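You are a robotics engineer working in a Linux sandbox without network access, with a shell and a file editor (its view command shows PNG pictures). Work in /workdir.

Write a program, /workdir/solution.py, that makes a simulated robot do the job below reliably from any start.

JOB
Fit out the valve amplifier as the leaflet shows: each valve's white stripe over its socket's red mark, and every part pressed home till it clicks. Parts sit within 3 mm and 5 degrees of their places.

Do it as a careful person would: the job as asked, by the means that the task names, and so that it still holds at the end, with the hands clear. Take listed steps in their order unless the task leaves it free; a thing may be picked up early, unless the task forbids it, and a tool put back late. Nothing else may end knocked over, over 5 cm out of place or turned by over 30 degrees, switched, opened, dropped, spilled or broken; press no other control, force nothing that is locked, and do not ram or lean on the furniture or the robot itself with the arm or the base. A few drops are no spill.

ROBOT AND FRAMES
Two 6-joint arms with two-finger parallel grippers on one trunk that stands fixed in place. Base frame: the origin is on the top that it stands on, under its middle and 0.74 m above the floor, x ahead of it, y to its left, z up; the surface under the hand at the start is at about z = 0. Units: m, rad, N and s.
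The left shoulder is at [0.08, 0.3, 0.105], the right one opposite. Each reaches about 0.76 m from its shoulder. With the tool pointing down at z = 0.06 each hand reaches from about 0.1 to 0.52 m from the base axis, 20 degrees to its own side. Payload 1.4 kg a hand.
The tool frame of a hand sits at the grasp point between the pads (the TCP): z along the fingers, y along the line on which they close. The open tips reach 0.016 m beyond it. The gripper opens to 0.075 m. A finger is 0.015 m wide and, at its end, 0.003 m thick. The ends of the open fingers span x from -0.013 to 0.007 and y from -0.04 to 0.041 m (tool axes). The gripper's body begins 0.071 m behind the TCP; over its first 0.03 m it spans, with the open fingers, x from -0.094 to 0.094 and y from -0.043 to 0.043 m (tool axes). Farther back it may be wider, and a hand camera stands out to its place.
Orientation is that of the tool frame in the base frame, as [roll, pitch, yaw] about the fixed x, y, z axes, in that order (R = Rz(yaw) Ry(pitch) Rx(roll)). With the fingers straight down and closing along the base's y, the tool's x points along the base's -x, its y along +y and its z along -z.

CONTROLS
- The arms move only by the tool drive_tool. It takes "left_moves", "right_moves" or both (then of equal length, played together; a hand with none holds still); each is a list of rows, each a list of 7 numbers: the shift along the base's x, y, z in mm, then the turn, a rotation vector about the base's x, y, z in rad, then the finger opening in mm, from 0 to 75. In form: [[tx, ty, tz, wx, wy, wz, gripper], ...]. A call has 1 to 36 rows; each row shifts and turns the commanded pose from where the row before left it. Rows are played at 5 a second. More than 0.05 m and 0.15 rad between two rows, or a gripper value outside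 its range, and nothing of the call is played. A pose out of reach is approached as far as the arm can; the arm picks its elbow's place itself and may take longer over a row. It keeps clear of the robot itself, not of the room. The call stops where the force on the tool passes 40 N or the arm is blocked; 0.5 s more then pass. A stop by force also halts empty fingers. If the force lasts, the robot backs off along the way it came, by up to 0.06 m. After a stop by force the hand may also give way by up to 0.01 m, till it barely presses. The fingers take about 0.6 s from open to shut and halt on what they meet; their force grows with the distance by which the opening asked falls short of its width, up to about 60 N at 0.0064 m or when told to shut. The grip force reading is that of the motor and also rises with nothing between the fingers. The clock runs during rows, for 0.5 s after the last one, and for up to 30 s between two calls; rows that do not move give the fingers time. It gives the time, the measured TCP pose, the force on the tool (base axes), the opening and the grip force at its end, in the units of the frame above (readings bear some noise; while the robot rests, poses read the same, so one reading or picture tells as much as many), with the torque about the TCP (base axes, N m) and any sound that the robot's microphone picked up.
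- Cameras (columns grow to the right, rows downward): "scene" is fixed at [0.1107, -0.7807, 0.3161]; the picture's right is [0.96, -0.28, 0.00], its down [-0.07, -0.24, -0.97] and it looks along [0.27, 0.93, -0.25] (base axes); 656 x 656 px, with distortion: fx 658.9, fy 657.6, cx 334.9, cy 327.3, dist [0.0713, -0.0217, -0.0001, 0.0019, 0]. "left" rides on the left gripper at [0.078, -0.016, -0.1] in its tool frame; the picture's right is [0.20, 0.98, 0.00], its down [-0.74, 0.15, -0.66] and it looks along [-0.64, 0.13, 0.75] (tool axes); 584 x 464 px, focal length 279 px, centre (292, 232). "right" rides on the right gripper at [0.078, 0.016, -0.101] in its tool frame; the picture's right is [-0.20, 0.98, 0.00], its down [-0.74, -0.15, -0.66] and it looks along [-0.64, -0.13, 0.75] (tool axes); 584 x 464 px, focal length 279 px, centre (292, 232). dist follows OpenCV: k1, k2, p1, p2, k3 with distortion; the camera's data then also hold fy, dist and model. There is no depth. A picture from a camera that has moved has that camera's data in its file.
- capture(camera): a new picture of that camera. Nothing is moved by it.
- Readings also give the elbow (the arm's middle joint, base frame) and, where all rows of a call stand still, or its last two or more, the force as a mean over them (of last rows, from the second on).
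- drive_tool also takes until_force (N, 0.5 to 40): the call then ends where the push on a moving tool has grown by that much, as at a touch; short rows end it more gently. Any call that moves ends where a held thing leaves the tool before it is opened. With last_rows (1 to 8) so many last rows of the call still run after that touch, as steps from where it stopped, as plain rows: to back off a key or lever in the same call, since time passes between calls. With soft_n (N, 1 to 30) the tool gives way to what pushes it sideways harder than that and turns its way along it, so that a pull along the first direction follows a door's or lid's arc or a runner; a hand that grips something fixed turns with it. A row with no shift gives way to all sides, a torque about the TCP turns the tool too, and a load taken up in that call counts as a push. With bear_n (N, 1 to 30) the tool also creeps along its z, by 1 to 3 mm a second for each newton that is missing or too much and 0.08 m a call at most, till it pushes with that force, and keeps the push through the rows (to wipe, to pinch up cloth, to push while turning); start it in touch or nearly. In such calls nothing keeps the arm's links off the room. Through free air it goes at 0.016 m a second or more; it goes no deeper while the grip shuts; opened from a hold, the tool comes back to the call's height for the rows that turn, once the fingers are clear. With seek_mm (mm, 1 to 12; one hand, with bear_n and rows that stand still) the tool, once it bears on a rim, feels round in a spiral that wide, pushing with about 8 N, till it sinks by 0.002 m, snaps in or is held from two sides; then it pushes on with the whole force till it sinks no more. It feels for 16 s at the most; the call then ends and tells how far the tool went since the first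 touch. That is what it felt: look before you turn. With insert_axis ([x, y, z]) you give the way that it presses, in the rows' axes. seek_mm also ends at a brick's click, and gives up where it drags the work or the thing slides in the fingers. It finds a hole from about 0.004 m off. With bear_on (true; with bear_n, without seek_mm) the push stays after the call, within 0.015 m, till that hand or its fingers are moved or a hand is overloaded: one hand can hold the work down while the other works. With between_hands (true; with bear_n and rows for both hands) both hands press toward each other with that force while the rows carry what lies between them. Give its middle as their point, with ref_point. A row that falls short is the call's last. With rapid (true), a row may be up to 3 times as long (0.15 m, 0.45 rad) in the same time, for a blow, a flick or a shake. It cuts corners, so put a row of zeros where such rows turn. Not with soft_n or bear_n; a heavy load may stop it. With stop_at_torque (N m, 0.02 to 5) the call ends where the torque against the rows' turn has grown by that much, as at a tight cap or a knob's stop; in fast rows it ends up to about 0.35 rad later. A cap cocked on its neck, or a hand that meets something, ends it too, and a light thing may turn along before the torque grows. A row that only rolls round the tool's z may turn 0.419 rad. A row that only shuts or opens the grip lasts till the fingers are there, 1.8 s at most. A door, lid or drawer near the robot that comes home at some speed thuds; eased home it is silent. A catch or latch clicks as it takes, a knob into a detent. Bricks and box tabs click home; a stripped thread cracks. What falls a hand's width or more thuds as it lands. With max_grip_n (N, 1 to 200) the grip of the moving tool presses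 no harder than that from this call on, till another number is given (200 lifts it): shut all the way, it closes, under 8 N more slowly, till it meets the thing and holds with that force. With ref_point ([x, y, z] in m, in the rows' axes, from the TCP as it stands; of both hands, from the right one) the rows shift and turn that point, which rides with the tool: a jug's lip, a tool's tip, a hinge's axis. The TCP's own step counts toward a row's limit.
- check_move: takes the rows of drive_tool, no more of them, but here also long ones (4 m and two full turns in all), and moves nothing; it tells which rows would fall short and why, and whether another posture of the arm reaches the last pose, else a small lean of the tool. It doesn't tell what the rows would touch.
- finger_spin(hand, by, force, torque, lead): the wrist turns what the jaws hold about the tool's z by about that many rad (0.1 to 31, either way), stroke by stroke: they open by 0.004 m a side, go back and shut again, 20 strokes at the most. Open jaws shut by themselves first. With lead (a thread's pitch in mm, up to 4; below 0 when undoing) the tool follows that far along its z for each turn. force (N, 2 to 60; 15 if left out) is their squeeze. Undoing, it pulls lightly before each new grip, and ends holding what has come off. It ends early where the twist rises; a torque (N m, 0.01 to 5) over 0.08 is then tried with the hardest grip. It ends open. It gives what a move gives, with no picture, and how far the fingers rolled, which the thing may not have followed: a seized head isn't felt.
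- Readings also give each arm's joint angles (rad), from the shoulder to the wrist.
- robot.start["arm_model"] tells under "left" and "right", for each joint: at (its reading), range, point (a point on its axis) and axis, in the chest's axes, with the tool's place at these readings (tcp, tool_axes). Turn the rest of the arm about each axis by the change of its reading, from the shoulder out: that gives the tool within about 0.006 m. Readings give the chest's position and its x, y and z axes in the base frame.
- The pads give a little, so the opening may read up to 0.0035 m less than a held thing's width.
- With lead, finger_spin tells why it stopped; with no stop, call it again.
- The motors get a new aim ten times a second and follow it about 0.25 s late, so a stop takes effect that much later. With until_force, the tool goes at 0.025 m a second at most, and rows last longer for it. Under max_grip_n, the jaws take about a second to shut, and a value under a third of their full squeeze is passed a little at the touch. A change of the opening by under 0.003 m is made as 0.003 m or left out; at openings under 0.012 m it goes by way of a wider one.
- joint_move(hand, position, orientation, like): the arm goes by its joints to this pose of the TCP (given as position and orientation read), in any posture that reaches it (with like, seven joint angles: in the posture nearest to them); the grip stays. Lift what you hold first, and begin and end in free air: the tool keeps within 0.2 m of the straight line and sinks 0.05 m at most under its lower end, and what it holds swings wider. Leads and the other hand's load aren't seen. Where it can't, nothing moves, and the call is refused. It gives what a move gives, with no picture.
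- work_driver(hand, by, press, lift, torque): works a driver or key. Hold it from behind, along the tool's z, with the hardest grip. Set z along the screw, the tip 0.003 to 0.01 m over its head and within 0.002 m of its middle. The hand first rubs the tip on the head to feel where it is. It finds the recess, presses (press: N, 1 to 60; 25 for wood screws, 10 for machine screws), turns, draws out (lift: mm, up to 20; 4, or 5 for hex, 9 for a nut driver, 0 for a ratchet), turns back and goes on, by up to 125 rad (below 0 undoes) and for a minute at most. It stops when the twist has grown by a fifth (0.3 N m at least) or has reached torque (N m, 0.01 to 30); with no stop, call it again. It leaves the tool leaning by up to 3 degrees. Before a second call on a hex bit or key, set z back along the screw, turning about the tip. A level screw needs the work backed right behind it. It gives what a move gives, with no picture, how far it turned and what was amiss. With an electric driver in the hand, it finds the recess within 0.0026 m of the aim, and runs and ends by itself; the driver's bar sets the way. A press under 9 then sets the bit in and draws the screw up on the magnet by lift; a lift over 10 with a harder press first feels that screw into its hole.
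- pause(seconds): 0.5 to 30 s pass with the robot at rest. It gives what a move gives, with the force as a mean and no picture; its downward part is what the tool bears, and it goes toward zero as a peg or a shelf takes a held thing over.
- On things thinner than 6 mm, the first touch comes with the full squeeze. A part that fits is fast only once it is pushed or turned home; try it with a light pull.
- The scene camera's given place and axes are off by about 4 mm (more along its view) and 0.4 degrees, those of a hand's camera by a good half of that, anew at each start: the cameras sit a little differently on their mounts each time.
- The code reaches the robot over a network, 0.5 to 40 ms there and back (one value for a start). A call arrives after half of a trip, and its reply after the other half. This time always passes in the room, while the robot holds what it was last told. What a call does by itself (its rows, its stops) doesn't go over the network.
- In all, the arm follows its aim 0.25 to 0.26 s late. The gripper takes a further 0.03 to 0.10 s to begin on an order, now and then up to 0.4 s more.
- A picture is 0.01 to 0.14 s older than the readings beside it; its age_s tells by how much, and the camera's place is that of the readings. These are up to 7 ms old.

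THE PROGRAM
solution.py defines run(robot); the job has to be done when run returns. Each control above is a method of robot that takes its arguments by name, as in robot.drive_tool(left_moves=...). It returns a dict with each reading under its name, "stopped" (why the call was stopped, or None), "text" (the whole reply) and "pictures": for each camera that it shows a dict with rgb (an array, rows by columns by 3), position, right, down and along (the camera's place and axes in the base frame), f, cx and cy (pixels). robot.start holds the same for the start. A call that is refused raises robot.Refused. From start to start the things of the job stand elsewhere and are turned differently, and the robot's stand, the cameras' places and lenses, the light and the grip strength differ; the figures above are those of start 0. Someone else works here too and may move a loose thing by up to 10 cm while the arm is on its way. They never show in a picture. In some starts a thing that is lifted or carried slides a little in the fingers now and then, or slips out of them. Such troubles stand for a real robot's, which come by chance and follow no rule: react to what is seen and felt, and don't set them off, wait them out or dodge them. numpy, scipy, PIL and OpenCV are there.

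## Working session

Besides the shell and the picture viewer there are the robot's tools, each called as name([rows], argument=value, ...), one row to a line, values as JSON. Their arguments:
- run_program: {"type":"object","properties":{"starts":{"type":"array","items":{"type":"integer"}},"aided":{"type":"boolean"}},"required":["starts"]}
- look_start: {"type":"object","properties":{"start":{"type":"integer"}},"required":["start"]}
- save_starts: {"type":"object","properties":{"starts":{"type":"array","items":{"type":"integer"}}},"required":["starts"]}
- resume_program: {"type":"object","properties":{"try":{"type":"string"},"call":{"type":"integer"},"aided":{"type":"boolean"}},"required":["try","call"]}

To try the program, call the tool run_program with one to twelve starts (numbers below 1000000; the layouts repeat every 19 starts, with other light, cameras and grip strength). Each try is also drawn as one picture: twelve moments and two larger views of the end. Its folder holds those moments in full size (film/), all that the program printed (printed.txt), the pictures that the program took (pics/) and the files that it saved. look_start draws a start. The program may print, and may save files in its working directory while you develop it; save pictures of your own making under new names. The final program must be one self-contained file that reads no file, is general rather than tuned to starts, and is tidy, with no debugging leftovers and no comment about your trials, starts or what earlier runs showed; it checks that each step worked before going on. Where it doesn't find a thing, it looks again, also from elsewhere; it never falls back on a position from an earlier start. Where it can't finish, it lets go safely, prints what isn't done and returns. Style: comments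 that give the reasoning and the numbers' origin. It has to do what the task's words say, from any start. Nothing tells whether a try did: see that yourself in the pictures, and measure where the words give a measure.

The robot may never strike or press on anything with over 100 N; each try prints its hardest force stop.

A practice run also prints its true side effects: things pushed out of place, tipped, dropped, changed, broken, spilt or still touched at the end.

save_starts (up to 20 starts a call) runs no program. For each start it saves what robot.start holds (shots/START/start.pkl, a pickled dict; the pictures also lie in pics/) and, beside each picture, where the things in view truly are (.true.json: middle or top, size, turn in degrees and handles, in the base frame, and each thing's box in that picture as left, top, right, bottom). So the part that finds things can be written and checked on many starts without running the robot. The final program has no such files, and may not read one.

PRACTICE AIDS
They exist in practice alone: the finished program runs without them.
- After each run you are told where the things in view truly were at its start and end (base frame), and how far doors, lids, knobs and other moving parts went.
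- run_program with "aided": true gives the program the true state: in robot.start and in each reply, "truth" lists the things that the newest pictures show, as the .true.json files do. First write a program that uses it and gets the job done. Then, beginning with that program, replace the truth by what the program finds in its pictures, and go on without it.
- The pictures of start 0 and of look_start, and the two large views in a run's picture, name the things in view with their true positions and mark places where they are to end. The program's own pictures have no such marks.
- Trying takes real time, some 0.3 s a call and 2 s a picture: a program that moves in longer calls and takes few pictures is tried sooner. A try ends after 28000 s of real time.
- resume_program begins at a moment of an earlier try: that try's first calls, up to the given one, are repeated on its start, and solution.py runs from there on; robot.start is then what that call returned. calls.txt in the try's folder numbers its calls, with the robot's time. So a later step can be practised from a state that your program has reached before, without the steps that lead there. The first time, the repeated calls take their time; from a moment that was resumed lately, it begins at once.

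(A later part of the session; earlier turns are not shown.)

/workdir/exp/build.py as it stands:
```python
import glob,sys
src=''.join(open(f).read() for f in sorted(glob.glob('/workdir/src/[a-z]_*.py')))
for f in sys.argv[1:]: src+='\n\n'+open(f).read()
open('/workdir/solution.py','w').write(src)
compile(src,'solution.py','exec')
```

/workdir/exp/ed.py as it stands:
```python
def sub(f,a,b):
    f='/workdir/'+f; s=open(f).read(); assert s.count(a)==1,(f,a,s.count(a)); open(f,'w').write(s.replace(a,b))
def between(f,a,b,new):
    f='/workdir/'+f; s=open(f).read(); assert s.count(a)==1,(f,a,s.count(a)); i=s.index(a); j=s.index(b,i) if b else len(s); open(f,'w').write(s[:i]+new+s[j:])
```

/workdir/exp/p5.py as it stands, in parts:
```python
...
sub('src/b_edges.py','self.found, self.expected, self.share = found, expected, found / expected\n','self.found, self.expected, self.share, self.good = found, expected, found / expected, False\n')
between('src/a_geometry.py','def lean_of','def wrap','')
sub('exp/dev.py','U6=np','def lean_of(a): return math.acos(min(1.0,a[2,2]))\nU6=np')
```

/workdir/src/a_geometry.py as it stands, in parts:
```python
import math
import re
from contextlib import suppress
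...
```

```bash
cd /workdir && cat src/g_arm.py src/h_cell.py
```

```text
# ---------------------------------------------------------------- an arm

class Trouble(Exception):
    """A step did not work out; the text says what was seen or felt."""


class NoWay(Trouble):
    """No way to a pose was found, and nothing has moved."""


# How far the arm's foot, the joints' readings and the camera's mount are off at the outset, and
# what is left over when these are known. That rest changes with the posture.
FOOT_SHIFT, FOOT_TURN = np.array([7.0, 7.0, 2.5]), np.array([0.5, 0.8, 0.4])
OFFSET_SPREAD = np.diag((np.array([0.6, 0.6, 1.0, 2.0, 1.7, 3.2]) * DEG) ** 2)
LENS_SPREAD = spread_of(2.2, 0.3)
WOBBLE_SPREAD = spread_of(0.8, 0.22)
# Half the backlash of each joint. Those that gravity loads always rest on one side of theirs.
BACKLASH = np.array([0.16, 0.02, 0.04, 0.02, 0.05, 0.12]) * DEG
WIDE_OPEN = 75 * MM
# Enough for a firm push on a part; a valve's glass bears it.
GRIP_FORCE = 45.0
# N m a radian that a joint pushes with when it trails its aim, from pushes against a fixed thing.
STIFFNESS = np.array([80.0, 80.0, 80.0, 10.5, 10.5, 10.5])


class Arm:
    """Joint angles are true ones, as far as they are known, except read and aim: the motors' own."""

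    def __init__(self, cell, side):
        self.cell, self.side, self.sign = cell, side, 1 if side == "left" else -1
        self.chain = Chain(cell.state, side)
        self.base = self.chain.points[0] * [1, 1, 0]
        self.refused = np.zeros((0, 6))
        self.take_readings()
        self.blank = Picture(cell.state["pictures"][side])
        mount = inverse(self.chain.tool(self.read)) @ self.blank.read
        mask_own_hand(self.blank, mount, 0.0)
        self.foot = cell.belief.add(np.eye(4), spread_of(FOOT_SHIFT, FOOT_TURN, self.base))
        self.offsets = cell.belief.add(np.zeros(6), OFFSET_SPREAD)
        self.backlash = cell.belief.add(np.zeros(6), np.diag(BACKLASH ** 2))
        self.wobble = cell.belief.add(np.eye(4), WOBBLE_SPREAD)
        self.lens = cell.belief.add(mount, LENS_SPREAD)
        self.palm = palm_balls(mount[:3, 3])
        self.aim, self.lag = self.read, np.zeros(6)
        self.order, self.load, self.calibrations = WIDE_OPEN, None, 0
        # High up on its own side, out of the other's way.
        self.parking = pose(self.base + [0.2, 0.1 * self.sign, 0.27], tool_turn(25 * DEG * self.sign, 30 * DEG))
        self.parked = self.solve(self.parking)[0]

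    def reading(self, name):
        return np.array(self.cell.state[f"{self.side}_{name}"])

    def take_readings(self):
        """The tool's pose is given more finely than the joints, so these are worked out from it."""
        tool = pose(self.reading("position"), Rotation.from_euler("xyz", self.reading("orientation")).as_matrix())
        self.read = self.chain.solve(tool, self.reading("joint angles")[self.chain.real])[0][0]

    def opening(self):
        return float(self.reading("gripper_width"))

    def joints(self):
        return self.read + self.offsets.value + self.backlash.value

    def tool(self, joints):
        return self.foot.value @ self.chain.tool(joints) @ self.wobble.value

    def place(self):
        return self.tool(self.joints())

    def camera(self):
        return self.place() @ self.lens.value

    def unknowns(self):
        return [self.foot, self.offsets, self.backlash, self.wobble]

    def solve(self, goals, seeds=None):
        """Joint angles for true tool poses, and the angle left to a joint's end (-1: not met)."""
        joints, met = self.chain.solve(inverse(self.foot.value) @ goals @ inverse(self.wobble.value), seeds)
        return joints, np.where(met, self.chain.slack(joints - self.offsets.value), -1.0)

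    def balls(self, joints, opening):
        """Centres and radii of balls that fill the arm: fingers first, then palm, then links."""
        links = self.foot.value @ self.chain.links(joints)
        tool = links[..., 5, :, :] @ self.chain.rest_tool
        hand = np.vstack([finger_balls(opening), self.palm])
        centres = [hand[:, :3] @ np.swapaxes(tool[..., :3, :3], -1, -2) + tool[..., None, :3, 3]]
        at = self.chain.pivots(links)
        axis = links[..., 4, :3, :3] @ self.chain.axes[4]
        # The wrist's two motors, the forearm, and the outer part of the upper arm.
        wrist = [at[..., 4, :] + 0.035 * axis, at[..., 4, :], (at[..., 3, :] + at[..., 4, :]) / 2]
        bones = [at[..., a, :] + share * (at[..., b, :] - at[..., a, :])
                 for a, b in ((3, 2), (2, 1)) for share in np.linspace(0, 0.85, 6)]
        centres.append(np.stack(wrist + bones, -2))
        return np.concatenate(centres, -2), np.r_[hand[:, 3], np.full(len(wrist), 0.036), np.full(len(bones), 0.045)]

    def shape(self):
        return Balls(*self.balls(self.joints(), self.opening()))

    def rows(self, aims):
        """The steps of the tool from each of these postures to the next."""
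        tools = self.chain.tool(aims)
        turns = [turn_vector(b[:3, :3] @ a[:3, :3].T) for a, b in zip(tools, tools[1:])]
        return np.c_[np.diff(tools[:, :3, 3], axis=0), np.reshape(turns, (-1, 3))]

    def play(self, aims, rest=1, pace=40 * MM, **options):
        """Aims the motors at these postures, one to a row, with more between them where the tool
        would step farther than pace. Returns why the arm stopped, if it did."""
        before, aims = self.read, np.array([self.aim, *aims])
        counts = [1 + int(max(length(row[:3]), 0.3 * length(row[3:])) / pace) for row in self.rows(aims)]
        aims = np.vstack([aims[0]] + [np.linspace(a, b, count + 1)[1:] for a, b, count in zip(aims, aims[1:], counts)])
        rows = [[*map(float, np.r_[row[:3] / MM, row[3:]]), self.order / MM] for row in [*self.rows(aims), *np.zeros((rest, 6))]]
        for first in range(0, len(rows), 36):
            state = self.cell.drive(**{f"{self.side}_moves": rows[first:first + 36]}, **options)
            stop, short = state["stopped"], re.search(r"\(row (\d+): ([^;]*); short by ([\d.]+) m", state["text"])
            self.aim = self.read if stop else aims[-1]
            if short and not stop:
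                # The motors keep the aim that they got to, partway through that row.
                row, stop = first + int(short[1]), short[2]
                way = row - min(1.0, float(short[3]) / MM / max(length(rows[row - 1][:3]), 1.0))
                self.aim = np.array([np.interp(way, np.arange(len(aims)), angles) for angles in aims.T])
                self.refused = np.vstack([self.refused, self.aim])
            if stop:
                break
        self.forget(self.read - before)
        if self.load and ("left the tool" in str(stop) or self.opening() < 8 * MM):
            lost = self.unload()
            self.fingers(min(WIDE_OPEN, (2 * lost.kind.widest + 12) * MM))
            raise Trouble(f"the {lost.kind.name} has left the hand")
        return stop

    def unload(self):
        """The part in the hand is from now on taken to stand upright where the hand had it."""
        thing, place = self.load, self.load.place()
        self.load, thing.bearer = None, None
        self.cell.belief.reset(thing.own, upright(*place[:3, 3], yaw_of(place)), spread_of(1.5, np.array([0.2, 0.2, 2])))
        return thing

    def move(self, aims):
        """Plays a move through free air."""
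        stop = self.play(aims)
        if stop:
            raise Trouble(f"the {self.side} arm stopped: {stop}")
        # Friction leaves the joints a little off by chance; a load keeps them off. Averaging tells which.
        self.lag = self.lag + 0.3 * (self.aim - self.read - self.lag)

    def grips(self, kind):
        """The pads give up to 3.5 mm, and a valve's glass is 2 mm slimmer than its widest part.
        Anything wider means that something else is between them as well."""
        return -6 * MM < self.opening() - 2 * kind.widest * MM < 1.5 * MM

    def forget(self, move):
        """What the pictures told of the passing errors holds the less, the more the joints move."""
        keep = 0.97 * math.exp(-length(move))
        self.cell.belief.fade(self.wobble, keep, WOBBLE_SPREAD)
        self.wobble.value = nudge(keep * step_between(np.eye(4), self.wobble.value))
        self.cell.belief.fade(self.backlash, 0.8 * np.exp(-np.abs(move) / BACKLASH), np.diag(BACKLASH ** 2) / 2)
        self.backlash.value = np.clip(self.backlash.value - move, -BACKLASH, BACKLASH)

    def aims_for(self, goals):
        joints, slack = self.solve(np.asarray(goals), self.joints())
        if slack.min() < 0:
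            raise Trouble(f"the {self.side} arm does not reach")
        return joints - self.offsets.value + self.lag

    def follow(self, corners, gap):
        """Goes by the joints through these postures, slowly at the two ends and where the gap is small."""
        corners = np.array([self.aim + self.offsets.value - self.lag, *corners])
        path = np.vstack([np.linspace(a, b, 2 + int(np.abs(b - a).max() / 0.02)) for a, b in zip(corners, corners[1:])])
        tools = self.chain.tool(path)
        turns = length(turn_vector(tools[1:, :3, :3] @ tools[:-1, :3, :3].transpose(0, 2, 1)))
        steps = np.maximum(length(np.diff(tools[:, :3, 3], axis=0)), 0.3 * turns) + 1e-9
        rows = np.r_[0, np.cumsum(steps / np.clip(1.5 * gap(path[1:]), 10 * MM, 35 * MM))]
        speeds = np.r_[0.4, 0.8, np.ones(int(rows[-1])), 0.8, 0.4]
        marks = rows[-1] * np.cumsum(speeds) / speeds.sum()
        self.move(np.array([np.interp(marks, rows, angles) for angles in path.T]).T - self.offsets.value + self.lag)

    def go(self, goal, pace=12 * MM):
        """Goes straight to a true pose of the tool."""
        here = self.place()
        step = step_between(here, goal)
        count = max(1, math.ceil(max(length(step[:3]), 0.3 * length(step[3:])) / pace))
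        self.move(self.aims_for([here @ nudge(step * (i + 1) / count) for i in range(count)]))

    def rise(self, height):
        """Goes straight up by this much, or as far as the joints allow."""
        goals = np.array([raised(self.place(), lift) for lift in np.linspace(0, height, 12)])
        self.go(goals[np.argmin(np.r_[self.solve(goals[1:], self.joints())[1] > 0.01, False])])

    def settle(self, goal, point, within):
        """Goes to a pose till a point of the tool's frame is within that distance of it sideways.

        Each move ends about 0.7 mm off by chance, so a few tries do more than fine corrections.
        Returns whether the hand is free: one that is held up stays over 3 mm off, and soon bears
        more than the 7 N that friction accounts for.
        """
        lag = self.lag
        for _ in range(5):
            self.go(goal)
            miss = apply(self.place(), point) - apply(goal, point)
            if length(miss) > 3 * MM and self.reading("wrist_force")[2] > 7:
                self.lag = lag
                return False
            if length(miss[:2]) < within and abs(miss[2]) < 2 * within:
                return True
        return length(miss) < 4 * MM

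    def lead(self, joints, force):
        """How far the aims have to lead for the TCP to push straight down with this force.

        The wrist is far softer than the shoulder. A push that is simply aimed lower tips the hand
        and shoves it outward.
        """
        return -force * self.chain.slopes(self.chain.links(joints))[..., 2] / STIFFNESS

    def push(self, start, force, rows):
        """Pushes straight down with this force, below the motors' tool pose start."""
        sunk = self.chain.tool(self.read)[2, 3] - start[2, 3]
        joints = self.chain.solve(raised(start, sunk), self.read)[0][0]
        return self.play(np.linspace(self.aim, joints + self.lag + self.lead(joints, force), rows + 1)[1:], 2, 20 * MM)

    def ease_off(self, start):
        """Takes the strain out of the arm, so that it does not spring when the fingers open."""
        self.push(start, 0.0, 7)
        self.play(np.linspace(self.aim, self.read, 3)[1:])

    def fingers(self, opening):
        self.order = opening
        self.play([], rest=2, max_grip_n=GRIP_FORCE)


# ---------------------------------------------------------------- the work cell

def fit_noise(place):
    """The error that all edges of one fit have in common, from what the outlines leave out.

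    An outline that is a little too wide or too narrow shifts the thing along the line of sight.
    """
    sight = np.r_[inverse(place)[:3, 3], 0, 0, 0]
    return spread_of(np.array([0.2, 0.2, 0.3]), 0.15) + 0.006 ** 2 * np.outer(sight, sight)


class Shot(Picture):
    """A picture from a hand. Its camera's pose gets better as the arm's errors become known."""

    def __init__(self, cell, arm):
        super().__init__(cell.capture(arm))
        self.arm, self.angles, self.backlash = arm, arm.read, arm.backlash.value
        self.neighbour = cell.other(arm).shape()
        mask_own_hand(self, arm.lens.value, arm.opening())
        if arm.load and isinstance(arm.load.kind, Drum):
            # A knob stands out in front of the fingers, whose mask would cover most of it.
            kind = arm.load.kind
            rims = [[(kind.widest + 2) * math.cos(a), (kind.widest + 2) * math.sin(a), z]
                    for a in np.arange(0, 360, 15) * DEG for z in (-2, kind.height + 2)]
            pixels = self.pixels(apply(inverse(arm.lens.value) @ arm.load.own.value, MM * np.array(rims)))
            cv2.fillConvexPoly(self.open, cv2.convexHull(np.rint(pixels).astype(np.int32)), 1)

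    def fresh(self):
        return length(self.arm.read - self.angles) < 0.002

    def camera(self):
        arm = self.arm
        if self.fresh():
            return arm.place() @ arm.lens.value
        return arm.foot.value @ arm.chain.tool(self.angles + self.backlash + arm.offsets.value) @ arm.lens.value


class Cell:
    def __init__(self, robot):
        self.robot, self.state, self.clicks = robot, robot.start, 0
        self.belief, self.things, self.amplifier = Belief(), [], None
        self.arms = [Arm(self, "left"), Arm(self, "right")]

    def hear(self, reply):
        self.clicks += any(word in str(reply.get("heard")) for word in ("snap", "click"))
        return reply

    def drive(self, **order):
        try:
            self.state = self.hear(self.robot.drive_tool(**order))
        except self.robot.Refused as refusal:
            raise Trouble(f"the robot has refused a move ({refusal})") from refusal
        for arm in self.arms:
            arm.take_readings()
        return self.state

    def capture(self, arm):
        return self.hear(self.robot.capture(camera=arm.side))["pictures"][arm.side]

    def other(self, arm):
        return self.arms[1 - self.arms.index(arm)]

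    def add(self, kind, place, spread):
        self.things.append(Thing(self.belief, kind, place, spread))
        return self.things[-1]

    def loose(self):
        """The parts that stand on the table or a tray."""
        return [thing for thing in self.things if not thing.bearer and thing.kind in PARTS]

    def fitted(self):
        return [thing for thing in self.things if thing.bearer is self.amplifier]

    def find_fingers(self, arm):
        """Measures the camera's place on the hand from the open fingers in its picture."""
        def table(eye):
            out = Outline(eye)
            OpenFingers().draw(out)
            return out.table()

        def seen():
            return inverse(arm.lens.value)
        fit = search_outline(Picture(self.capture(arm)), table, seen(), self.belief.spread_in(seen, [arm.lens]))
        if fit.holds(SURE):
            self.belief.learn(seen, [arm.lens], fit, spread_of(0.4, 0.5))
        return fit.holds(SURE)

    def outline(self, kind, place, neighbour, thing=None):
        """Gives the table of the edges of a kind, or a thing, at a place, as far as the other
        things and the neighbouring arm leave them in view."""
        back = inverse(place)
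        screens = kind.cores + [neighbour.moved(back)]
        for other in self.things:
            if other is not thing:
                relative = other.own.value if thing and other.bearer is thing else back @ other.place()
                screens += [screen.moved(relative) for screen in other.kind.screens]

        def table(eye):
            out = Outline(eye)
            kind.draw(out)
            return out.table(screens)
        return table

    def measure(self, picture, thing, jump=None, least=PLAIN, start=None):
        """Fits a thing near where it is expected, and learns from it if enough of it shows.

        jump is the covariance of a sudden move, such as a slide in the fingers. It is allowed for
        only where the picture speaks for one. start is a pose in the camera's frame to fit from,
        if there is a better one than that expected.
        """
        arm = picture.arm
        unknowns = list(dict.fromkeys(arm.unknowns() + [arm.lens] + thing.unknowns()))

        def seen():
            return inverse(picture.camera()) @ thing.place()
        outline = self.outline(thing.kind, thing.place(), picture.neighbour, thing)
        noise = fit_noise(seen())
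        if not picture.fresh():
            noise = noise + spread_of(1.0, 0.3, inverse(seen())[:3, 3])
        spread = self.belief.spread_in(seen, unknowns) + noise
        reach = 2 * spread + spread_of(1.0, 0.5)
        fit = search_outline(picture, outline, *((seen(), reach) if start is None else (start, spread_of(3, 1))))
        if jump is not None:
            # A part in the fingers may have slid down by more than one search reaches.
            drops = np.arange(-7, min(36, thing.kind.height), 7) if thing is arm.load else [0]
            far = max((search_outline(picture, outline, seen() @ pose(-drop * MM * UP), reach + jump) for drop in drops),
                      key=lambda fit: fit.share)
            if far.share > max(fit.share + 0.07, 0.45):
                fit = far
            step = step_between(seen(), fit.place)
            if fit.holds(least) and plausibility(fit, seen(), spread + jump) > plausibility(fit, seen(), spread) + 6:
                self.belief.loosen(thing.own, jump + np.outer(step, step))
        fit.good = fit.holds(least)
        if fit.good:
            self.belief.learn(seen, unknowns, fit, noise)
        return fit
```

```bash
cd /workdir && cat src/i_plan.py src/j_grasp.py src/j_views.py
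```

```text
# ---------------------------------------------------------------- free ways

def solid_balls(solid):
    """Balls that stand for a carried cylinder: along its axis, and small ones round its two rims."""
    radius, small = solid.half[0], 3 * MM
    ring = (radius - small) * np.array([[math.cos(a), math.sin(a)] for a in np.arange(8) * 45 * DEG])
    rows = [[x, y, z, small] for x, y in ring for z in (small, solid.height - small)]
    rows += [[0, 0, z, radius] for z in np.arange(radius, solid.height - radius, radius / 2)]
    rows = np.array(rows)
    return np.c_[apply(solid.place, rows[:, :3]), rows[:, 3]]


class Room:
    """What an arm has to keep clear of, as things stand now."""

    # Clutter that is not part of the job goes unseen. Away from the places where it works, the
    # hand therefore keeps above the height of the job's own things, and higher still at the back
    # of the table, where the leaflet stands. Only the fingers go lower than the rim of a tray.
    CLUTTER, BACK, RIM = 0.15, 0.5, 0.014
    # The robot's post and, below, its arms' feet and shoulders are as wide as check_move takes them to be.
    POST = [cylinder(0, 0, 64, 0, 100), Solid(pose([-0.012, 0, 0.08], turn_by([0, -20 * DEG, 0])), 0.044, 0.6)]

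    def __init__(self, cell, arm, opening=None, besides=(), work=(), carrying=True, postures=None):
        self.arm, self.opening = arm, arm.opening() if opening is None else opening
        other = cell.other(arm)
        self.body = self.POST + [Solid(pose(each.base), [0.041, 0.108], 0.062) for each in cell.arms]
        self.solids = [solid for thing in cell.things if thing is not arm.load and thing not in besides
                       for solid in thing.solids()]
        self.work = np.reshape(work, (-1, 3))
        centres, radii = other.balls(np.array([other.joints()] if postures is None else postures), other.opening())
        big = radii > 10 * MM
        self.neighbour = centres[:, big].reshape(-1, 3), np.tile(radii[big], len(centres))
        self.load = np.zeros((0, 4))
        if arm.load and carrying:
            self.load = np.vstack([solid_balls(solid.moved(arm.load.own.value)) for solid in arm.load.kind.solids])

    def balls(self, joints):
        """Those of the load and then of the arm, whose last twelve fill the forearm and upper arm."""
        centres, radii = self.arm.balls(joints, self.opening)
        tool = self.arm.tool(joints)
        load = self.load[:, :3] @ np.swapaxes(tool[:, :3, :3], 1, 2) + tool[:, None, :3, 3]
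        return np.concatenate([load, centres], 1), np.r_[self.load[:, 3], radii]

    @staticmethod
    def distances(solids, centres):
        out = np.ones(centres.shape[:-1])
        for solid in solids:
            near = length(centres - solid.middle()) < solid.size() + 0.09
            out[near] = np.minimum(out[near], solid.distance(centres[near]))
        return out

    def own_gap(self, joints):
        """The clearance to the robot's own body, which it judges by its motors' readings."""
        arm, read = self.arm, joints - self.arm.offsets.value
        centres, radii = self.balls(read)
        centres = apply(inverse(arm.foot.value), centres)
        hand, shoulder = centres[:, :-12], arm.chain.pivots(arm.chain.links(read))[:, 1:2]
        gaps = np.min([self.distances(self.body, hand), length(hand - shoulder) - 0.052,
                       length(hand[:, :, None] - centres[:, None, -6:]).min(2) - 0.037], 0) - radii[:-12]
        links = self.distances(self.POST, centres[:, -12:]) - radii[-12:]
        # Where the robot has once refused to go on, the arm keeps 0.15 rad away.
        refused = 0.1 * (length(read[:, None] - arm.refused) - 0.15)
        return np.concatenate([gaps, links, refused], 1).min(1)

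    def gap(self, joints):
        """The least clearance in each posture."""
        if len(joints) > 60:
            return np.concatenate([self.gap(some) for some in np.array_split(joints, 1 + len(joints) // 50)])
        centres, radii = self.balls(joints)
        outer, big = centres[:, :-6], radii > 10 * MM
        # The fingertips have to come close to the table for a knob, so for them it counts as lower.
        gaps = centres[..., 2] + np.where(big, -self.RIM, 14 * MM)
        away = length(outer[..., None, :2] - self.work[:, :2]).min(-1, initial=1.0)
        gaps[:, :-6] -= np.clip(away - 0.15, 0, self.CLUTTER + 1.4 * np.maximum(outer[..., 0] - self.BACK, 0))
        gaps = np.minimum(gaps, self.distances(self.solids, centres)) - radii
        apart = length(centres[:, big, None] - self.neighbour[0]) - radii[big, None] - self.neighbour[1]
        # The robot itself refuses to bring its arms nearer to each other than about 30 mm.
        return np.min([gaps.min(1), self.own_gap(joints), apart.min((1, 2)) - 0.03], 0)

    def route(self, start, goal, margin):
        """Postures that lead from start to goal, or None.

        Two trees of free ways grow at random from the two ends till they meet; then that way is
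        pulled taut. The margin is kept everywhere but near an end that is tighter than that.
        """
        chain, offsets = self.arm.chain, self.arm.offsets.value
        ends, random = np.array([start, goal]), np.random.default_rng(len(self.arm.refused))
        tight, slack = self.gap(ends) - 1 * MM, min(0.08, *chain.slack(ends - offsets) - 0.02)

        def free(path):
            needed = np.minimum((tight + 0.03 * length(path[:, None] - ends)).min(1), margin)
            return (self.gap(path) >= needed) & (chain.slack(path - offsets) > slack)

        def line(a, b):
            return np.linspace(a, b, 2 + int(np.abs(b - a).max() / 0.04))[1:]
        trees = [start[None]], [goal[None]]
        for turn in range(1500):
            mine, other = trees[turn % 2], trees[1 - turn % 2]
            way = mine[random.integers(len(mine))]
            if turn:
                onward = line(way[-1], way[-1] + random.uniform(0.05, 0.4) * random.normal(size=6))
                onward = onward[:np.argmin(np.r_[chain.tool(onward)[:, 2, 3] < 0.36, False])]
                if len(onward) < 2 or not free(onward[:2]).all():
                    continue
                way = np.vstack([way, onward[:np.argmin(np.r_[free(onward), False])]])
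                mine.append(way)
            nearest = min(other, key=lambda way_there: length(way_there[-1] - way[-1]))
            bridge = line(way[-1], nearest[-1])
            if free(bridge[::5]).all() and free(bridge).all():
                path = np.vstack([way, bridge[:-1], nearest[::-1]])[::-1 if turn % 2 else 1]
                break
        else:
            return None
        for _ in range(80 * bool(turn)):
            # Some of the joints go straight between two points of the way, if they can.
            i, k = np.sort(random.choice(len(path), 2, replace=False))
            taut = np.where(random.random(6) < 0.6, np.linspace(path[i], path[k], k + 1 - i), path[i:k + 1])
            if free(taut[::5]).all() and free(taut).all():
                path[i:k + 1] = taut
        return path[1:]


def travel(cell, arm, goal, margin=15 * MM):
    """Takes the tool to a pose. Out of a tight spot, and into one, it goes slowly and plumb."""
    room = Room(cell, arm, max(arm.order, arm.opening()), work=[arm.place()[:3, 3], goal[:3, 3]])
    lifts = np.arange(0, 0.17, 0.02)
    ladders = []
    for end, seed in ((arm.place(), arm.joints()), (goal, None)):
        joints, slack = arm.solve(np.array([raised(end, lift) for lift in lifts]), seed)
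        count = np.argmax(np.r_[slack[0] > 0 or seed is not None, slack[1:] > 0.04, False] == 0)
        if not count:
            raise NoWay(f"the {arm.side} arm does not reach")
        gaps = room.gap(joints[:count])
        ladders.append((joints[:count], int(np.argmax(np.minimum(gaps, margin + 8 * MM) - 0.01 * lifts[:count]))))
    (start, up), (end, down) = ladders
    route = room.route(start[up], end[down], margin)
    if route is None:
        raise NoWay(f"the {arm.side} arm has no free way")
    if up:
        arm.go(raised(arm.place(), lifts[up]))
    arm.follow(route, room.gap)
    if down:
        arm.go(goal)


def park(cell, arm):
    if length(arm.place()[:3, 3] - arm.parking[:3, 3]) > 30 * MM:
        travel(cell, arm, arm.parking)


# ---------------------------------------------------------------- how to hold a part

class Step:
    """One part of the leaflet: its seat on the amplifier and how it gets there (millimetres).

    grip is the TCP's height on the part; mouth is how far above its seat the part meets its
    guide, and clear how far above its seat it is free of everything.
    """

    def __init__(self, name, kind, seat, grip, mouth, clear, tilt):
        self.name, self.kind, self.seat = name, kind, upright(*np.array(seat) * MM)
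        self.grip, self.mouth, self.clear, self.tilt = grip * MM, mouth * MM, clear * MM, tilt * DEG
        self.keyed = isinstance(kind, Valve)
        # Under 12 N a valve sinks 7 mm into its holes and the others 12 mm or more; on a rim, 2 mm.
        self.sunk = (4.5 if self.keyed else 8) * MM
        # How far it may slide down in the fingers and still be held by its straight flanks.
        self.leeway = min(12.0, kind.height / 5) * MM
        # The fingers need more play round a tall part, whose top is less sure than a knob's.
        self.opening = min(WIDE_OPEN, (2 * kind.widest + min(22, 10 + kind.height / 5)) * MM)
        self.release = (2 * kind.widest + 9) * MM
        # How far the hand has to rise for its fingertips to be well above the part.
        self.exit = (kind.height + 24 - grip) * MM
        # How much higher up it may be held where there is no other way, as right beside a rim.
        self.spare = 5 * MM
        self.done, self.grasp, self.failed = False, None, []

    def over_seat(self, cell, thing):
        return length((cell.amplifier.place() @ self.seat - thing.place())[:2, 3]) < 20 * MM


def leaflet():
    amp = AMPLIFIER
    y, top, deck = amp.SOCKET_Y, amp.SOCKET_TOP, amp.DECK
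    return [Step("first large valve", LARGE_VALVE, (-68, y, top), 55, 14, 14, 30),
            Step("second large valve", LARGE_VALVE, (68, y, top), 55, 14, 14, 30),
            Step("small valve", SMALL_VALVE, (0, y, top), 47, 14, 14, 30),
            Step("shield can", CAN, (0, y, deck), 70, 16, 80, 30),
            Step("first guard", GUARD, (-68, y, deck), 99, 16, 109, 35),
            Step("second guard", GUARD, (68, y, deck), 99, 16, 109, 35),
            Step("balance knob", BRASS_KNOB, (-amp.SHAFT_X, amp.SHAFT_Y, deck + 3), 20, 12, 12, 15),
            Step("volume knob", SILVER_KNOB, (amp.SHAFT_X, amp.SHAFT_Y, deck + 3), 20, 12, 12, 15)]


# The grasps that are weighed: every tilt with every heading, the latter counted from a yaw.
TILTS, HEADINGS = np.meshgrid(np.arange(-20, 81, 5) * DEG, np.arange(0, 360, 10) * DEG, indexing="ij")
# The hardest push that is planned for: push fits need up to 30 N, and the robot stops at 40 N.
FIRM = 33.0


def hold_costs(cell, arm, tools, rise, step, besides, push=0.0):
    """How awkward it is to hold a part with the tool at each of these poses, to open the fingers
    and to rise from there. Infinite where a joint would come to its end or the hand would touch.
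    """
    costs, opening = np.zeros(len(tools)), step.release if push else step.opening
    room = Room(cell, arm, opening, besides, tools[0, :3, 3], carrying=False, postures=cell.other(arm).parked)
    for lift, room.opening in ((0, opening), (0, 2 * step.kind.widest * MM), (rise, opening), (rise / 2, opening)):
        left = np.flatnonzero(np.isfinite(costs))
        joints, slack = arm.solve(raised(tools[left], lift))
        if push and not lift:
            # The robot holds the aims of a push to its limits, though the arm never gets there.
            aims = joints + arm.lead(joints, push)
            slack = np.minimum(slack, 0.05 + np.minimum(arm.chain.slack(aims - arm.offsets.value), 10 * room.own_gap(aims)))
        gap = np.zeros(len(left))
        gap[slack > 0.06] = room.gap(joints[slack > 0.06])
        cost = np.clip(1 - slack / 0.3, 0, 1) ** 2 + 3 * np.clip(1 - gap / (18 * MM), 0, 1) ** 2
        costs[left] = np.where(gap > 2 * MM, np.maximum(costs[left], cost), np.inf)
    return costs


def grasp_costs(cell, arm, foot, grip, *more):
    """The same for each grasp of a thing that stands at foot."""
    tools = poses(foot[:3, 3] + grip * UP, tool_turn(HEADINGS.ravel() + yaw_of(foot), TILTS.ravel()))
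    return hold_costs(cell, arm, tools, *more).reshape(TILTS.shape)


def hover_height(cell, foot, step):
    """How far a hand has to rise from holding a part at foot to be above all loose parts."""
    top = max(thing.place()[2, 3] + thing.kind.height * MM for thing in cell.loose())
    return top + 32 * MM - foot[2, 3] - step.grip


def pick_costs(cell, arm, thing, step, foot):
    costs = grasp_costs(cell, arm, foot, step.grip, hover_height(cell, foot, step), step, [thing])
    # After a failure, another tilt gives another view and stiffness, and another heading may take
    # the fingers past something unseen, such as the rim of a tray.
    for grasp in step.failed:
        costs = costs + np.exp(-((TILTS - grasp.tilt) / (10 * DEG)) ** 2) * (grasp.arm is arm)
        costs = costs + 2 * np.cos(HEADINGS - grasp.heading) ** 4 * (not step.keyed)
    return costs


def seat_costs(cell, arm, thing, step):
    seat = cell.amplifier.place() @ step.seat
    costs = grasp_costs(cell, arm, seat, step.grip, max(step.clear + 25 * MM, step.exit), step, [thing], FIRM)
    # The camera is on the side that the hand comes from, and should have a valve's stripe in view.
    return costs + ((TILTS - step.tilt) / (45 * DEG)) ** 2 + 0.3 * step.keyed * (np.sin(HEADINGS) < 0.5)


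class Grasp:
    """The best way for an arm to take a part from one place to another, given their costs.

    The headings count from the yaw of the part and of the other place. A valve keeps its heading.
    """

    def __init__(self, arm, picks, puts, keyed):
        costs = picks + (puts if keyed else puts.min(1, keepdims=True))
        row, column = np.unravel_index(np.argmin(costs), costs.shape)
        self.arm, self.cost, self.tilt, self.heading = arm, costs[row, column], TILTS[row, 0], HEADINGS[0, column]
        self.put_heading = self.heading if keyed else HEADINGS[0, np.argmin(puts[row])]


def twists(arm, picks, seats, step):
    """The ways to turn a valve on its stand before it is taken: cost in all, angle, grasp."""
    for stroke in range(-17, 19):
        sweep = np.max([np.roll(picks, -k * np.sign(stroke), 1) for k in range(abs(stroke) + 1)], 0)
        grasp = Grasp(arm, sweep, ((TILTS - step.tilt) / (45 * DEG)) ** 2, True)
        yield grasp.cost / 2 + (np.roll(picks, -stroke, 1) + seats).min(), stroke * HEADINGS[0, 1], grasp


# ---------------------------------------------------------------- where to look from

def bearing(arm, point):
    return math.atan2(point[1] - arm.base[1], point[0] - arm.base[0])


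def view_poses(arm, target, distances):
    """Tool poses from which the target shows in the part of the picture that the hand leaves free."""
    heading, tilt, distance, aside = (grid.ravel() for grid in np.meshgrid(
        bearing(arm, target) + np.arange(-90, 91, 15) * DEG, np.arange(-10, 45, 13) * DEG, distances, [-0.55, 0, 0.55]))
    sight = unit(np.c_[aside, np.full(len(aside), -0.35), np.ones(len(aside))])
    turns = tool_turn(heading, tilt)
    return poses(target - (turns @ apply(arm.lens.value, distance[:, None] * sight)[..., None])[..., 0], turns)


def in_view(arm, tool, outline, place):
    """The rows of a thing's outline that the arm's camera would show with the tool at that pose."""
    seen = inverse(tool @ arm.lens.value) @ place
    table = outline(inverse(seen)[:3, 3])
    return table[arm.blank.shows(arm.blank.pixels(apply(seen, table[:, :3])))]


def side_views(cell, arm, thing, place, postures):
    """Poses from which an arm can watch the other, in these postures, bring a thing to place.

    The best come first: near views of much of the thing's foot and of the amplifier, across the
    line of sight of the camera on the working hand.
    """
    worker, amplifier, target = cell.other(arm), cell.amplifier, place[:3, 3]
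    tools = view_poses(arm, target, [0.27, 0.32, 0.38])
    joints, slack = arm.solve(tools)
    free = np.flatnonzero(slack > 0.1)
    free = free[Room(cell, arm, 0.0, work=[target], postures=postures).gap(joints[free]) > 16 * MM]
    hand = Balls(*worker.balls(postures[-1], worker.opening()))
    outlines = cell.outline(thing.kind, place, hand, thing), cell.outline(AMPLIFIER, amplifier.place(), hand, amplifier)
    first_eye = apply(inverse(place), (worker.tool(postures[-1]) @ worker.lens.value)[:3, 3])

    def worth(tool):
        eye = apply(inverse(place), (tool @ arm.lens.value)[:3, 3])
        rows = in_view(arm, tool, outlines[0], place)
        foot = rows[:, 9] @ np.exp(-rows[:, 2] / (40 * MM)) + 0.1
        ground = in_view(arm, tool, outlines[1], amplifier.place())[:, 9].sum() + 0.1
        across = 1.3 - (unit(eye[:2]) @ unit(first_eye[:2])) ** 2
        stripe = isinstance(thing.kind, Valve) and unit(eye[:2])[1] < -0.5
        return across * (1 + stripe) / (1 / foot + 3 / ground) / length(eye)
    return sorted(tools[np.random.default_rng(0).permutation(free)[:70]], key=worth, reverse=True)
```

```bash
cd /workdir && cat src/l_task.py src/m_seat.py src/n_job.py
```

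```text
# ---------------------------------------------------------------- taking and putting down

def heading_of(tool):
    return math.atan2(-tool[0, 1], tool[1, 1])


def in_hand_spread(thing, shift, turn):
    """Deviations in tool axes, about the TCP. The turns are those of a part 100 mm tall: a short
    one has less of a lever to be turned by, and its pictures could not tell a turn from a shift."""
    tool = inverse(thing.own.value)
    return spread_of(np.array(shift), np.array(turn) * max(0.25, thing.kind.height / 100), tool[:3, 3], tool[:3, :3])


def measure_load(cell, picture):
    """A part slides between the pads, mostly downward, and turns about the line they close on."""
    thing = picture.arm.load
    slide = in_hand_spread(thing, (1.5, 0.3, 1.5), (1.5, 6, 1.5)) + spread_of(3, 0, axes=np.diag([0, 0, 1]))
    return cell.measure(picture, thing, slide, FAINT)


def check_hold(arm, step):
    if inverse(arm.load.own.value)[2, 3] - step.grip > step.leeway:
        raise Trouble(f"the {step.name} has slid in the fingers")


# A part that was shoved by about this much is still made out at a glance.
SHOVE = spread_of(np.array([8, 8, 0.5]), np.array([0.2, 0.2, 6]))


def take(cell, thing, step, grasp, lift=30 * MM):
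    arm, step.grasp = grasp.arm, grasp

    def hold(height):
        foot = thing.place()
        return pose(foot[:3, 3] + (step.grip + height) * UP, tool_turn(yaw_of(foot) + grasp.heading, grasp.tilt))

    def come_down(height, within=3 * MM):
        if not arm.settle(hold(height), np.zeros(3), within):
            arm.rise(above - height + 20 * MM)
            raise Trouble(f"the hand has met something beside the {step.name}")

    def check():
        picture = Shot(cell, arm)
        if not cell.measure(picture, thing, SHOVE, FAINT).good:
            raise Trouble(f"the {thing.kind.name} is not where it was")
        return picture
    park(cell, cell.other(arm))
    above, arm.order = hover_height(cell, thing.place(), step), step.opening
    travel(cell, arm, hold(above))
    picture = check()
    for other in cell.loose():
        if other is not thing:
            cell.measure(picture, other)
    come_down(above - 10 * MM)
    come_down(8 * MM)
    check()
    come_down(0, 1.2 * MM)
    own, thing.home = inverse(arm.place()) @ thing.place(), thing.place()
    arm.fingers(0)
    if not arm.grips(thing.kind):
        arm.fingers(step.opening)
        raise Trouble(f"the fingers missed the {thing.kind.name}")
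    # The pads centre the part between them.
    own[1, 3] -= apply(own, step.grip * UP)[1]
    thing.bearer, thing.own.value, arm.load = arm, own, thing
    cell.belief.reset(thing.own, own, in_hand_spread(thing, (1.5, 0.6, 1.5), (2.5, 2.5, 1.0)))
    arm.go(raised(arm.place(), lift))
    if not measure_load(cell, Shot(cell, arm)).good:
        raise Trouble(f"the {step.name} does not show where the hand had it")
    check_hold(arm, step)


def let_go(arm, step):
    arm.unload()
    arm.fingers(step.release)


def put_down(cell, arm, step, place):
    """Sets the part, which is right above a place, down there till it bears, and lets go."""
    thing = arm.load
    arm.settle(raised(place, 3 * MM) @ inverse(thing.own.value), thing.own.value[:3, 3], 1.2 * MM)
    start = arm.chain.tool(arm.read)
    for _ in range(3):
        arm.push(start, 4.0, 4)
    arm.ease_off(start)
    let_go(arm, step)
    arm.rise(step.exit)


def carry_to(cell, arm, step, place):
    hold = inverse(arm.load.own.value)
    travel(cell, arm, raised(place, 30 * MM) @ hold)
    measure_load(cell, Shot(cell, arm))
    put_down(cell, arm, step, place)


def put_back(cell, arm, step):
    """Returns the part in the hand to where it stood, turned as it suits the arm best."""
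    thing = arm.load
    places = [thing.home @ upright(0, 0, 0, yaw) for yaw in HEADINGS[0]]
    costs = hold_costs(cell, arm, places @ inverse(thing.own.value), 40 * MM, step, [thing])
    arm.rise(20 * MM)
    park(cell, cell.other(arm))
    carry_to(cell, arm, step, places[np.argmin(costs)])


def twist(cell, valve, step, angle, grasp):
    """Turns a valve on its stand, lifted so little that its pins stay in the ring."""
    take(cell, valve, step, grasp, lift=4 * MM)
    count = math.ceil(abs(angle) / (30 * DEG))
    for done in range(1, count + 1):
        place = valve.home @ upright(0, 0, 0, angle * done / count)
        grasp.arm.go(raised(place, 4 * MM) @ inverse(valve.own.value))
    put_down(cell, grasp.arm, step, place)
    cell.measure(Shot(cell, grasp.arm), valve, SHOVE)


def bare_spots(cell):
    """Places between the arms where a picture shows a plain surface, the plainest first."""
    spots = area_of((0.11, -0.2), (0.35, 0.2), 0.03).reshape(-1, 3)
    for solid in Room.POST[:1] + [solid for thing in cell.things for solid in thing.solids()]:
        spots = spots[solid.distance(spots + 0.01 * UP) > 0.055]
    disc = area_of((-0.04, -0.04), (0.04, 0.04), 0.005).reshape(-1, 3)
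    points = spots[:, None] + disc[length(disc) < 0.042]
    search, roughness = Search(cell), np.full(len(spots), np.inf)
    for _ in range(2):
        picture = search.look_at(spots)
        pixels = picture.pixels(apply(inverse(picture.camera()), points))
        colours = picture.sample(pixels)
        hues = colours / (colours.sum(-1, keepdims=True) + 30)
        rough = colours.std(1).mean(-1) / (colours.mean((1, 2)) + 10) + 10 * hues.std(1).mean(-1)
        roughness = np.where(picture.shows(pixels).all(1), np.minimum(rough, roughness), roughness)
    return spots[[i for i in np.argsort(roughness)[:16] if roughness[i] < 0.2]]


def relay(cell, thing, step, picks, seats):
    """Sets a part down where an arm that can seat it has a better hold of it."""
    ways = []
    for spot in map(pose, bare_spots(cell)):
        there = {arm: pick_costs(cell, arm, thing, step, spot) for arm in cell.arms}
        onward = min(Grasp(arm, there[arm], seats[arm], False).cost for arm in cell.arms)
        for arm in cell.arms:
            grasp = Grasp(arm, picks[arm], there[arm], False)
            ways.append((grasp.cost + onward + 0.02 * len(ways), grasp, spot))
    cost, grasp, spot = min(ways, key=lambda way: way[0], default=(np.inf, None, None))
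    if np.isfinite(cost):
        take(cell, thing, step, grasp)
        carry_to(cell, grasp.arm, step, spot @ upright(0, 0, 0, grasp.put_heading - grasp.heading))
        cell.measure(Shot(cell, grasp.arm), thing, SHOVE)


# ---------------------------------------------------------------- seating a part

class Seating:
    """Brings the part in an arm's hand home, watched by both hands' cameras."""

    def __init__(self, cell, arm, step, heading):
        self.cell, self.arm, self.step, self.heading = cell, arm, step, heading
        self.thing, self.eyes, self.clicks = arm.load, [arm], cell.clicks

    def place(self, height, aside=(0, 0, 0)):
        """The part's pose at a height above its seat; aside is in x, y and yaw."""
        yaw = 0.0 if self.step.keyed else self.heading - heading_of(inverse(self.thing.own.value))
        return self.cell.amplifier.place() @ self.step.seat @ upright(*aside[:2], height, yaw + aside[2])

    def goal(self, height, aside=(0, 0, 0)):
        return self.place(height, aside) @ inverse(self.thing.own.value)

    def offset(self):
        """The part's pose, from its seat."""
        return inverse(self.cell.amplifier.place() @ self.step.seat) @ self.thing.place()

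    def unknowns(self):
        return self.thing.unknowns() + self.cell.amplifier.unknowns()

    def depth(self):
        return self.step.mouth - self.offset()[2, 3]

    def clicked(self):
        return self.cell.clicks > self.clicks

    def look(self, play):
        cell, thing = self.cell, self.thing
        cell.belief.loosen(thing.own, play ** 2 * in_hand_spread(thing, (1, 0.2, 1), (1, 2, 1)))
        found = expected = 0.0
        for arm in self.eyes:
            picture = Shot(cell, arm)
            for other in [cell.amplifier] + cell.fitted():
                fit = cell.measure(picture, other)
                found, expected = found + fit.found, expected + fit.expected
            if arm is self.arm:
                measure_load(cell, picture)
            else:
                cell.measure(picture, thing)
        if expected > 80 and found < 0.33 * expected:
            raise Trouble("the amplifier is not where it was")

    def call_helper(self):
        helper, step = self.cell.other(self.arm), self.step
        heights = step.clear + 30 * MM, 0.0, step.mouth + 4 * MM
        postures = self.arm.solve(np.array([self.goal(height) for height in heights]), self.arm.joints())[0]
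        views = side_views(self.cell, helper, self.thing, self.place(heights[-1]), postures)
        helper.order = 0.0
        while views and helper not in self.eyes:
            try:
                travel(self.cell, helper, views[0])
                self.eyes.append(helper)
            except NoWay:
                views = [view for view in views if length(view[:3, 3] - views[0][:3, 3]) > 0.12]

    def note_rim(self):
        """A part that rests on the rim tells its height, which one camera alone judges worst."""
        resting = self.offset()
        resting[2, 3] = self.step.mouth - 0.5 * MM
        touch = Fit(resting, np.diag([0, 0, 1, 0, 0, 0]) / MM ** 2, np.zeros(6))
        self.cell.belief.loosen(self.thing.own, in_hand_spread(self.thing, (0.7, 0.1, 0.7), (0.3, 0.3, 0.3)))
        self.cell.belief.learn(self.offset, self.unknowns(), touch, np.zeros((6, 6)))

    def enter(self):
        """Sets the part down on its mouth, again and again, till it sinks in.

        Dragging it about would only bend the soft wrist. Each landing is a little off by chance,
        and what the landings have in common is trimmed away. Later ones spiral outward.
        """
        arm, step, trim = self.arm, self.step, np.zeros(3)
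        for attempt in range(24):
            if attempt % 3 == 0:
                arm.go(self.goal(step.mouth + 5 * MM, trim), pace=6 * MM)
                self.look(0.4)
                check_hold(arm, step)
            wide = math.sqrt(max(attempt - 4, 0))
            spot = wide * np.array([0.55 * MM * math.cos(2.4 * attempt), 0.55 * MM * math.sin(2.4 * attempt),
                                    step.keyed * DEG * math.sin(1.9 * attempt)])
            aims = arm.aims_for([self.goal(step.mouth + z * MM, spot + trim) for z in (5, 5, 3.5, 2, 0.5, -1)])
            arm.play(np.vstack([np.linspace(arm.aim, aims[0], 4)[1:-1], aims, aims[-1] + arm.lead(arm.read, 1.0)]))
            landing, start = self.offset(), arm.chain.tool(arm.read)
            arm.push(start, 7.0, 4)
            if self.depth() > 1.0 * MM:
                # Pins whose tips have caught in their holes may still bind till they are turned a little.
                for turn in (0, 3, -3)[:1 + 2 * step.keyed]:
                    turned = pose(start[:3, 3], about_z(turn * DEG) @ start[:3, :3])
                    arm.push(turned, 12.0, 3)
                    if self.depth() > step.sunk or self.clicked():
                        return turned
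                arm.push(start, 7.0, 2)
            self.note_rim()
            trim[:2] -= 0.5 * (landing[:2, 3] - spot[:2])
        raise Trouble(f"the {step.name} does not find its way in")

    def press(self, start):
        """Pushes harder step by step till the part clicks, then eases off.

        A push that bends the arm far is made in full, though its call then ends as "blocked".
        """
        for force in np.arange(16.0, FIRM, 4):
            if self.clicked() or "force" in str(self.arm.push(start, force, 3)):
                break
        self.arm.ease_off(start)

    def regrip(self):
        """Lets a part that is jammed in its guide right itself, and takes it anew."""
        arm, thing = self.arm, self.thing
        self.look(1.0)
        place = self.place(self.offset()[2, 3])
        hold = pose(place[:3, 3] + self.step.grip * UP, arm.place()[:3, :3])
        let_go(arm, self.step)
        arm.settle(hold, np.zeros(3), 1.0 * MM)
        arm.fingers(0)
        if not arm.grips(thing.kind):
            arm.fingers(self.step.release)
            raise Trouble(f"the fingers missed the {self.step.name}")
        thing.bearer, thing.own.value, arm.load = arm, inverse(arm.place()) @ place, thing
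        self.cell.belief.reset(thing.own, thing.own.value, in_hand_spread(thing, (1.5, 0.6, 1.5), (2, 2, 1.5)))

    def run(self):
        cell, arm, thing, step = self.cell, self.arm, self.thing, self.step
        travel(cell, arm, self.goal(step.clear + 25 * MM))
        self.call_helper()
        self.look(1.0)
        check_hold(arm, step)
        arm.settle(self.goal(step.clear + 8 * MM), thing.own.value[:3, 3], 1.2 * MM)
        for _ in range(3):
            self.press(self.enter())
            if not self.clicked():
                self.regrip()
                self.press(arm.chain.tool(arm.read))
            if self.clicked():
                break
        else:
            raise Trouble(f"the {step.name} does not click")
        yaw = yaw_of(self.offset())
        let_go(arm, step)
        thing.bearer = cell.amplifier
        cell.belief.reset(thing.own, step.seat @ upright(0, 0, 0, yaw), spread_of(0.3, np.array([0.4, 0.4, 2])))
        step.done = True
        arm.rise(step.exit)


# ---------------------------------------------------------------- the job

def wake(cell):
    """Lifts the hands out from among the parts, and measures where their cameras sit."""
    for arm in cell.arms:
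        here = arm.place()[:3, 3]
        # The wrist can't keep the fingers plumb that high up, so they swing outward on the way.
        arm.go(pose([*here[:2], 0.24], tool_turn(bearing(arm, here), 32 * DEG)), pace=25 * MM)
    for arm in cell.arms:
        park(cell, arm)
        if not cell.find_fingers(arm):
            arm.go(arm.parking @ upright(0, 0, 0, 40 * DEG * arm.sign))
            cell.find_fingers(arm)
            arm.go(arm.parking)


def choose(cell, step):
    """The part for a step and the best way to hold it, turned or set elsewhere first if need be."""
    for last in (False, False, True):
        ways = []
        things = [thing for thing in cell.loose() if thing.kind is step.kind]
        for thing in [thing for thing in things if step.over_seat(cell, thing)] or things:
            picks = {arm: pick_costs(cell, arm, thing, step, thing.place()) for arm in cell.arms}
            seats = {arm: seat_costs(cell, arm, thing, step) for arm in cell.arms}
            ways += [(Grasp(arm, picks[arm], seats[arm], step.keyed), thing, picks, seats) for arm in cell.arms]
        # Of two alike parts the nearer one comes first, since it stands in the way of the other.
        grasp, thing, picks, seats = min(ways, key=lambda way: min(way[0].cost, 99) + 3 * way[1].place()[0, 3])
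        if step.keyed:
            cost, angle, turning = min((way for arm in cell.arms for way in twists(arm, picks[arm], seats[arm], step)),
                                       key=lambda way: way[0])
        else:
            cost = min(costs.min() for costs in seats.values()) + 0.5
        if last or grasp.cost <= cost + 1.5 or step.over_seat(cell, thing):
            break
        if step.keyed:
            twist(cell, thing, step, angle, turning)
        else:
            relay(cell, thing, step, picks, seats)
    if not np.isfinite(grasp.cost):
        step.grip, step.spare = step.grip + step.spare, 0.0
        raise Trouble(f"no hand can bring the {step.name} to its place")
    return thing, grasp


def fit_part(cell, step):
    if step.grasp:
        step.failed.append(step.grasp)
    thing, grasp = choose(cell, step)
    take(cell, thing, step, grasp)
    Seating(cell, grasp.arm, step, grasp.put_heading).run()


def empty_hands(cell, step):
    for arm in cell.arms:
        if arm.load:
            put_back(cell, arm, step)


def give_up(cell, step):
    """Frees the hands. A part that can't be put back is lowered till it bears on something."""
    with suppress(Trouble):
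        empty_hands(cell, step)
    for arm in cell.arms:
        if arm.load:
            ways_down = np.arange(0, arm.load.place()[2, 3] + 10 * MM, 4 * MM)
            with suppress(Trouble):
                arm.play(arm.aims_for([raised(arm.place(), -way) for way in ways_down]), until_force=8)
        if arm.load:
            let_go(arm, step)
            with suppress(Trouble):
                arm.rise(step.exit)


def run(robot):
    cell, steps = Cell(robot), leaflet()
    for _ in range(10):
        try:
            if not cell.amplifier:
                wake(cell)
            empty_hands(cell, steps[0])
            survey(cell, steps)
            for step in steps:
                fit_part(cell, step)
        except Trouble as trouble:
            print(f"Looking again, since {trouble}.")
        steps = [step for step in steps if not step.done]
        if not steps:
            break
    else:
        give_up(cell, steps[0])
    for arm in cell.arms * 2:
        with suppress(Trouble):
            park(cell, arm)
    print("Not done: " + ", ".join(step.name for step in steps) if steps else "All parts have clicked home.")
```

```bash
cd /workdir/exp && python3 - <<'E'
from ed import *
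sub('src/a_geometry.py','import math\n','''"""Fits out the valve amplifier in the leaflet's order: valves, shield can, guards, knobs.

The arms' readings are too far off to set a pin into its hole, so everything is measured with the
hand cameras, and each picture also calibrates the arm that took it. After a survey of the table,
each part is taken by the arm that suits it best (a valve is first turned on its stand, and another
part handed over by way of the table, where need be). It is brought over its seat while the other
hand's camera watches from the side, set in by feel, and pressed till its click is heard. Whenever
a check fails, the hands are emptied, the table is surveyed anew and the open steps are taken up
again.
"""

import math
''')
E
cd .. && python3 exp/build.py exp/dev.py && python3 -c "print([s%19 for s in (200,208,207,206,198,192)])"
```

```text
[10, 18, 17, 16, 8, 2]
```

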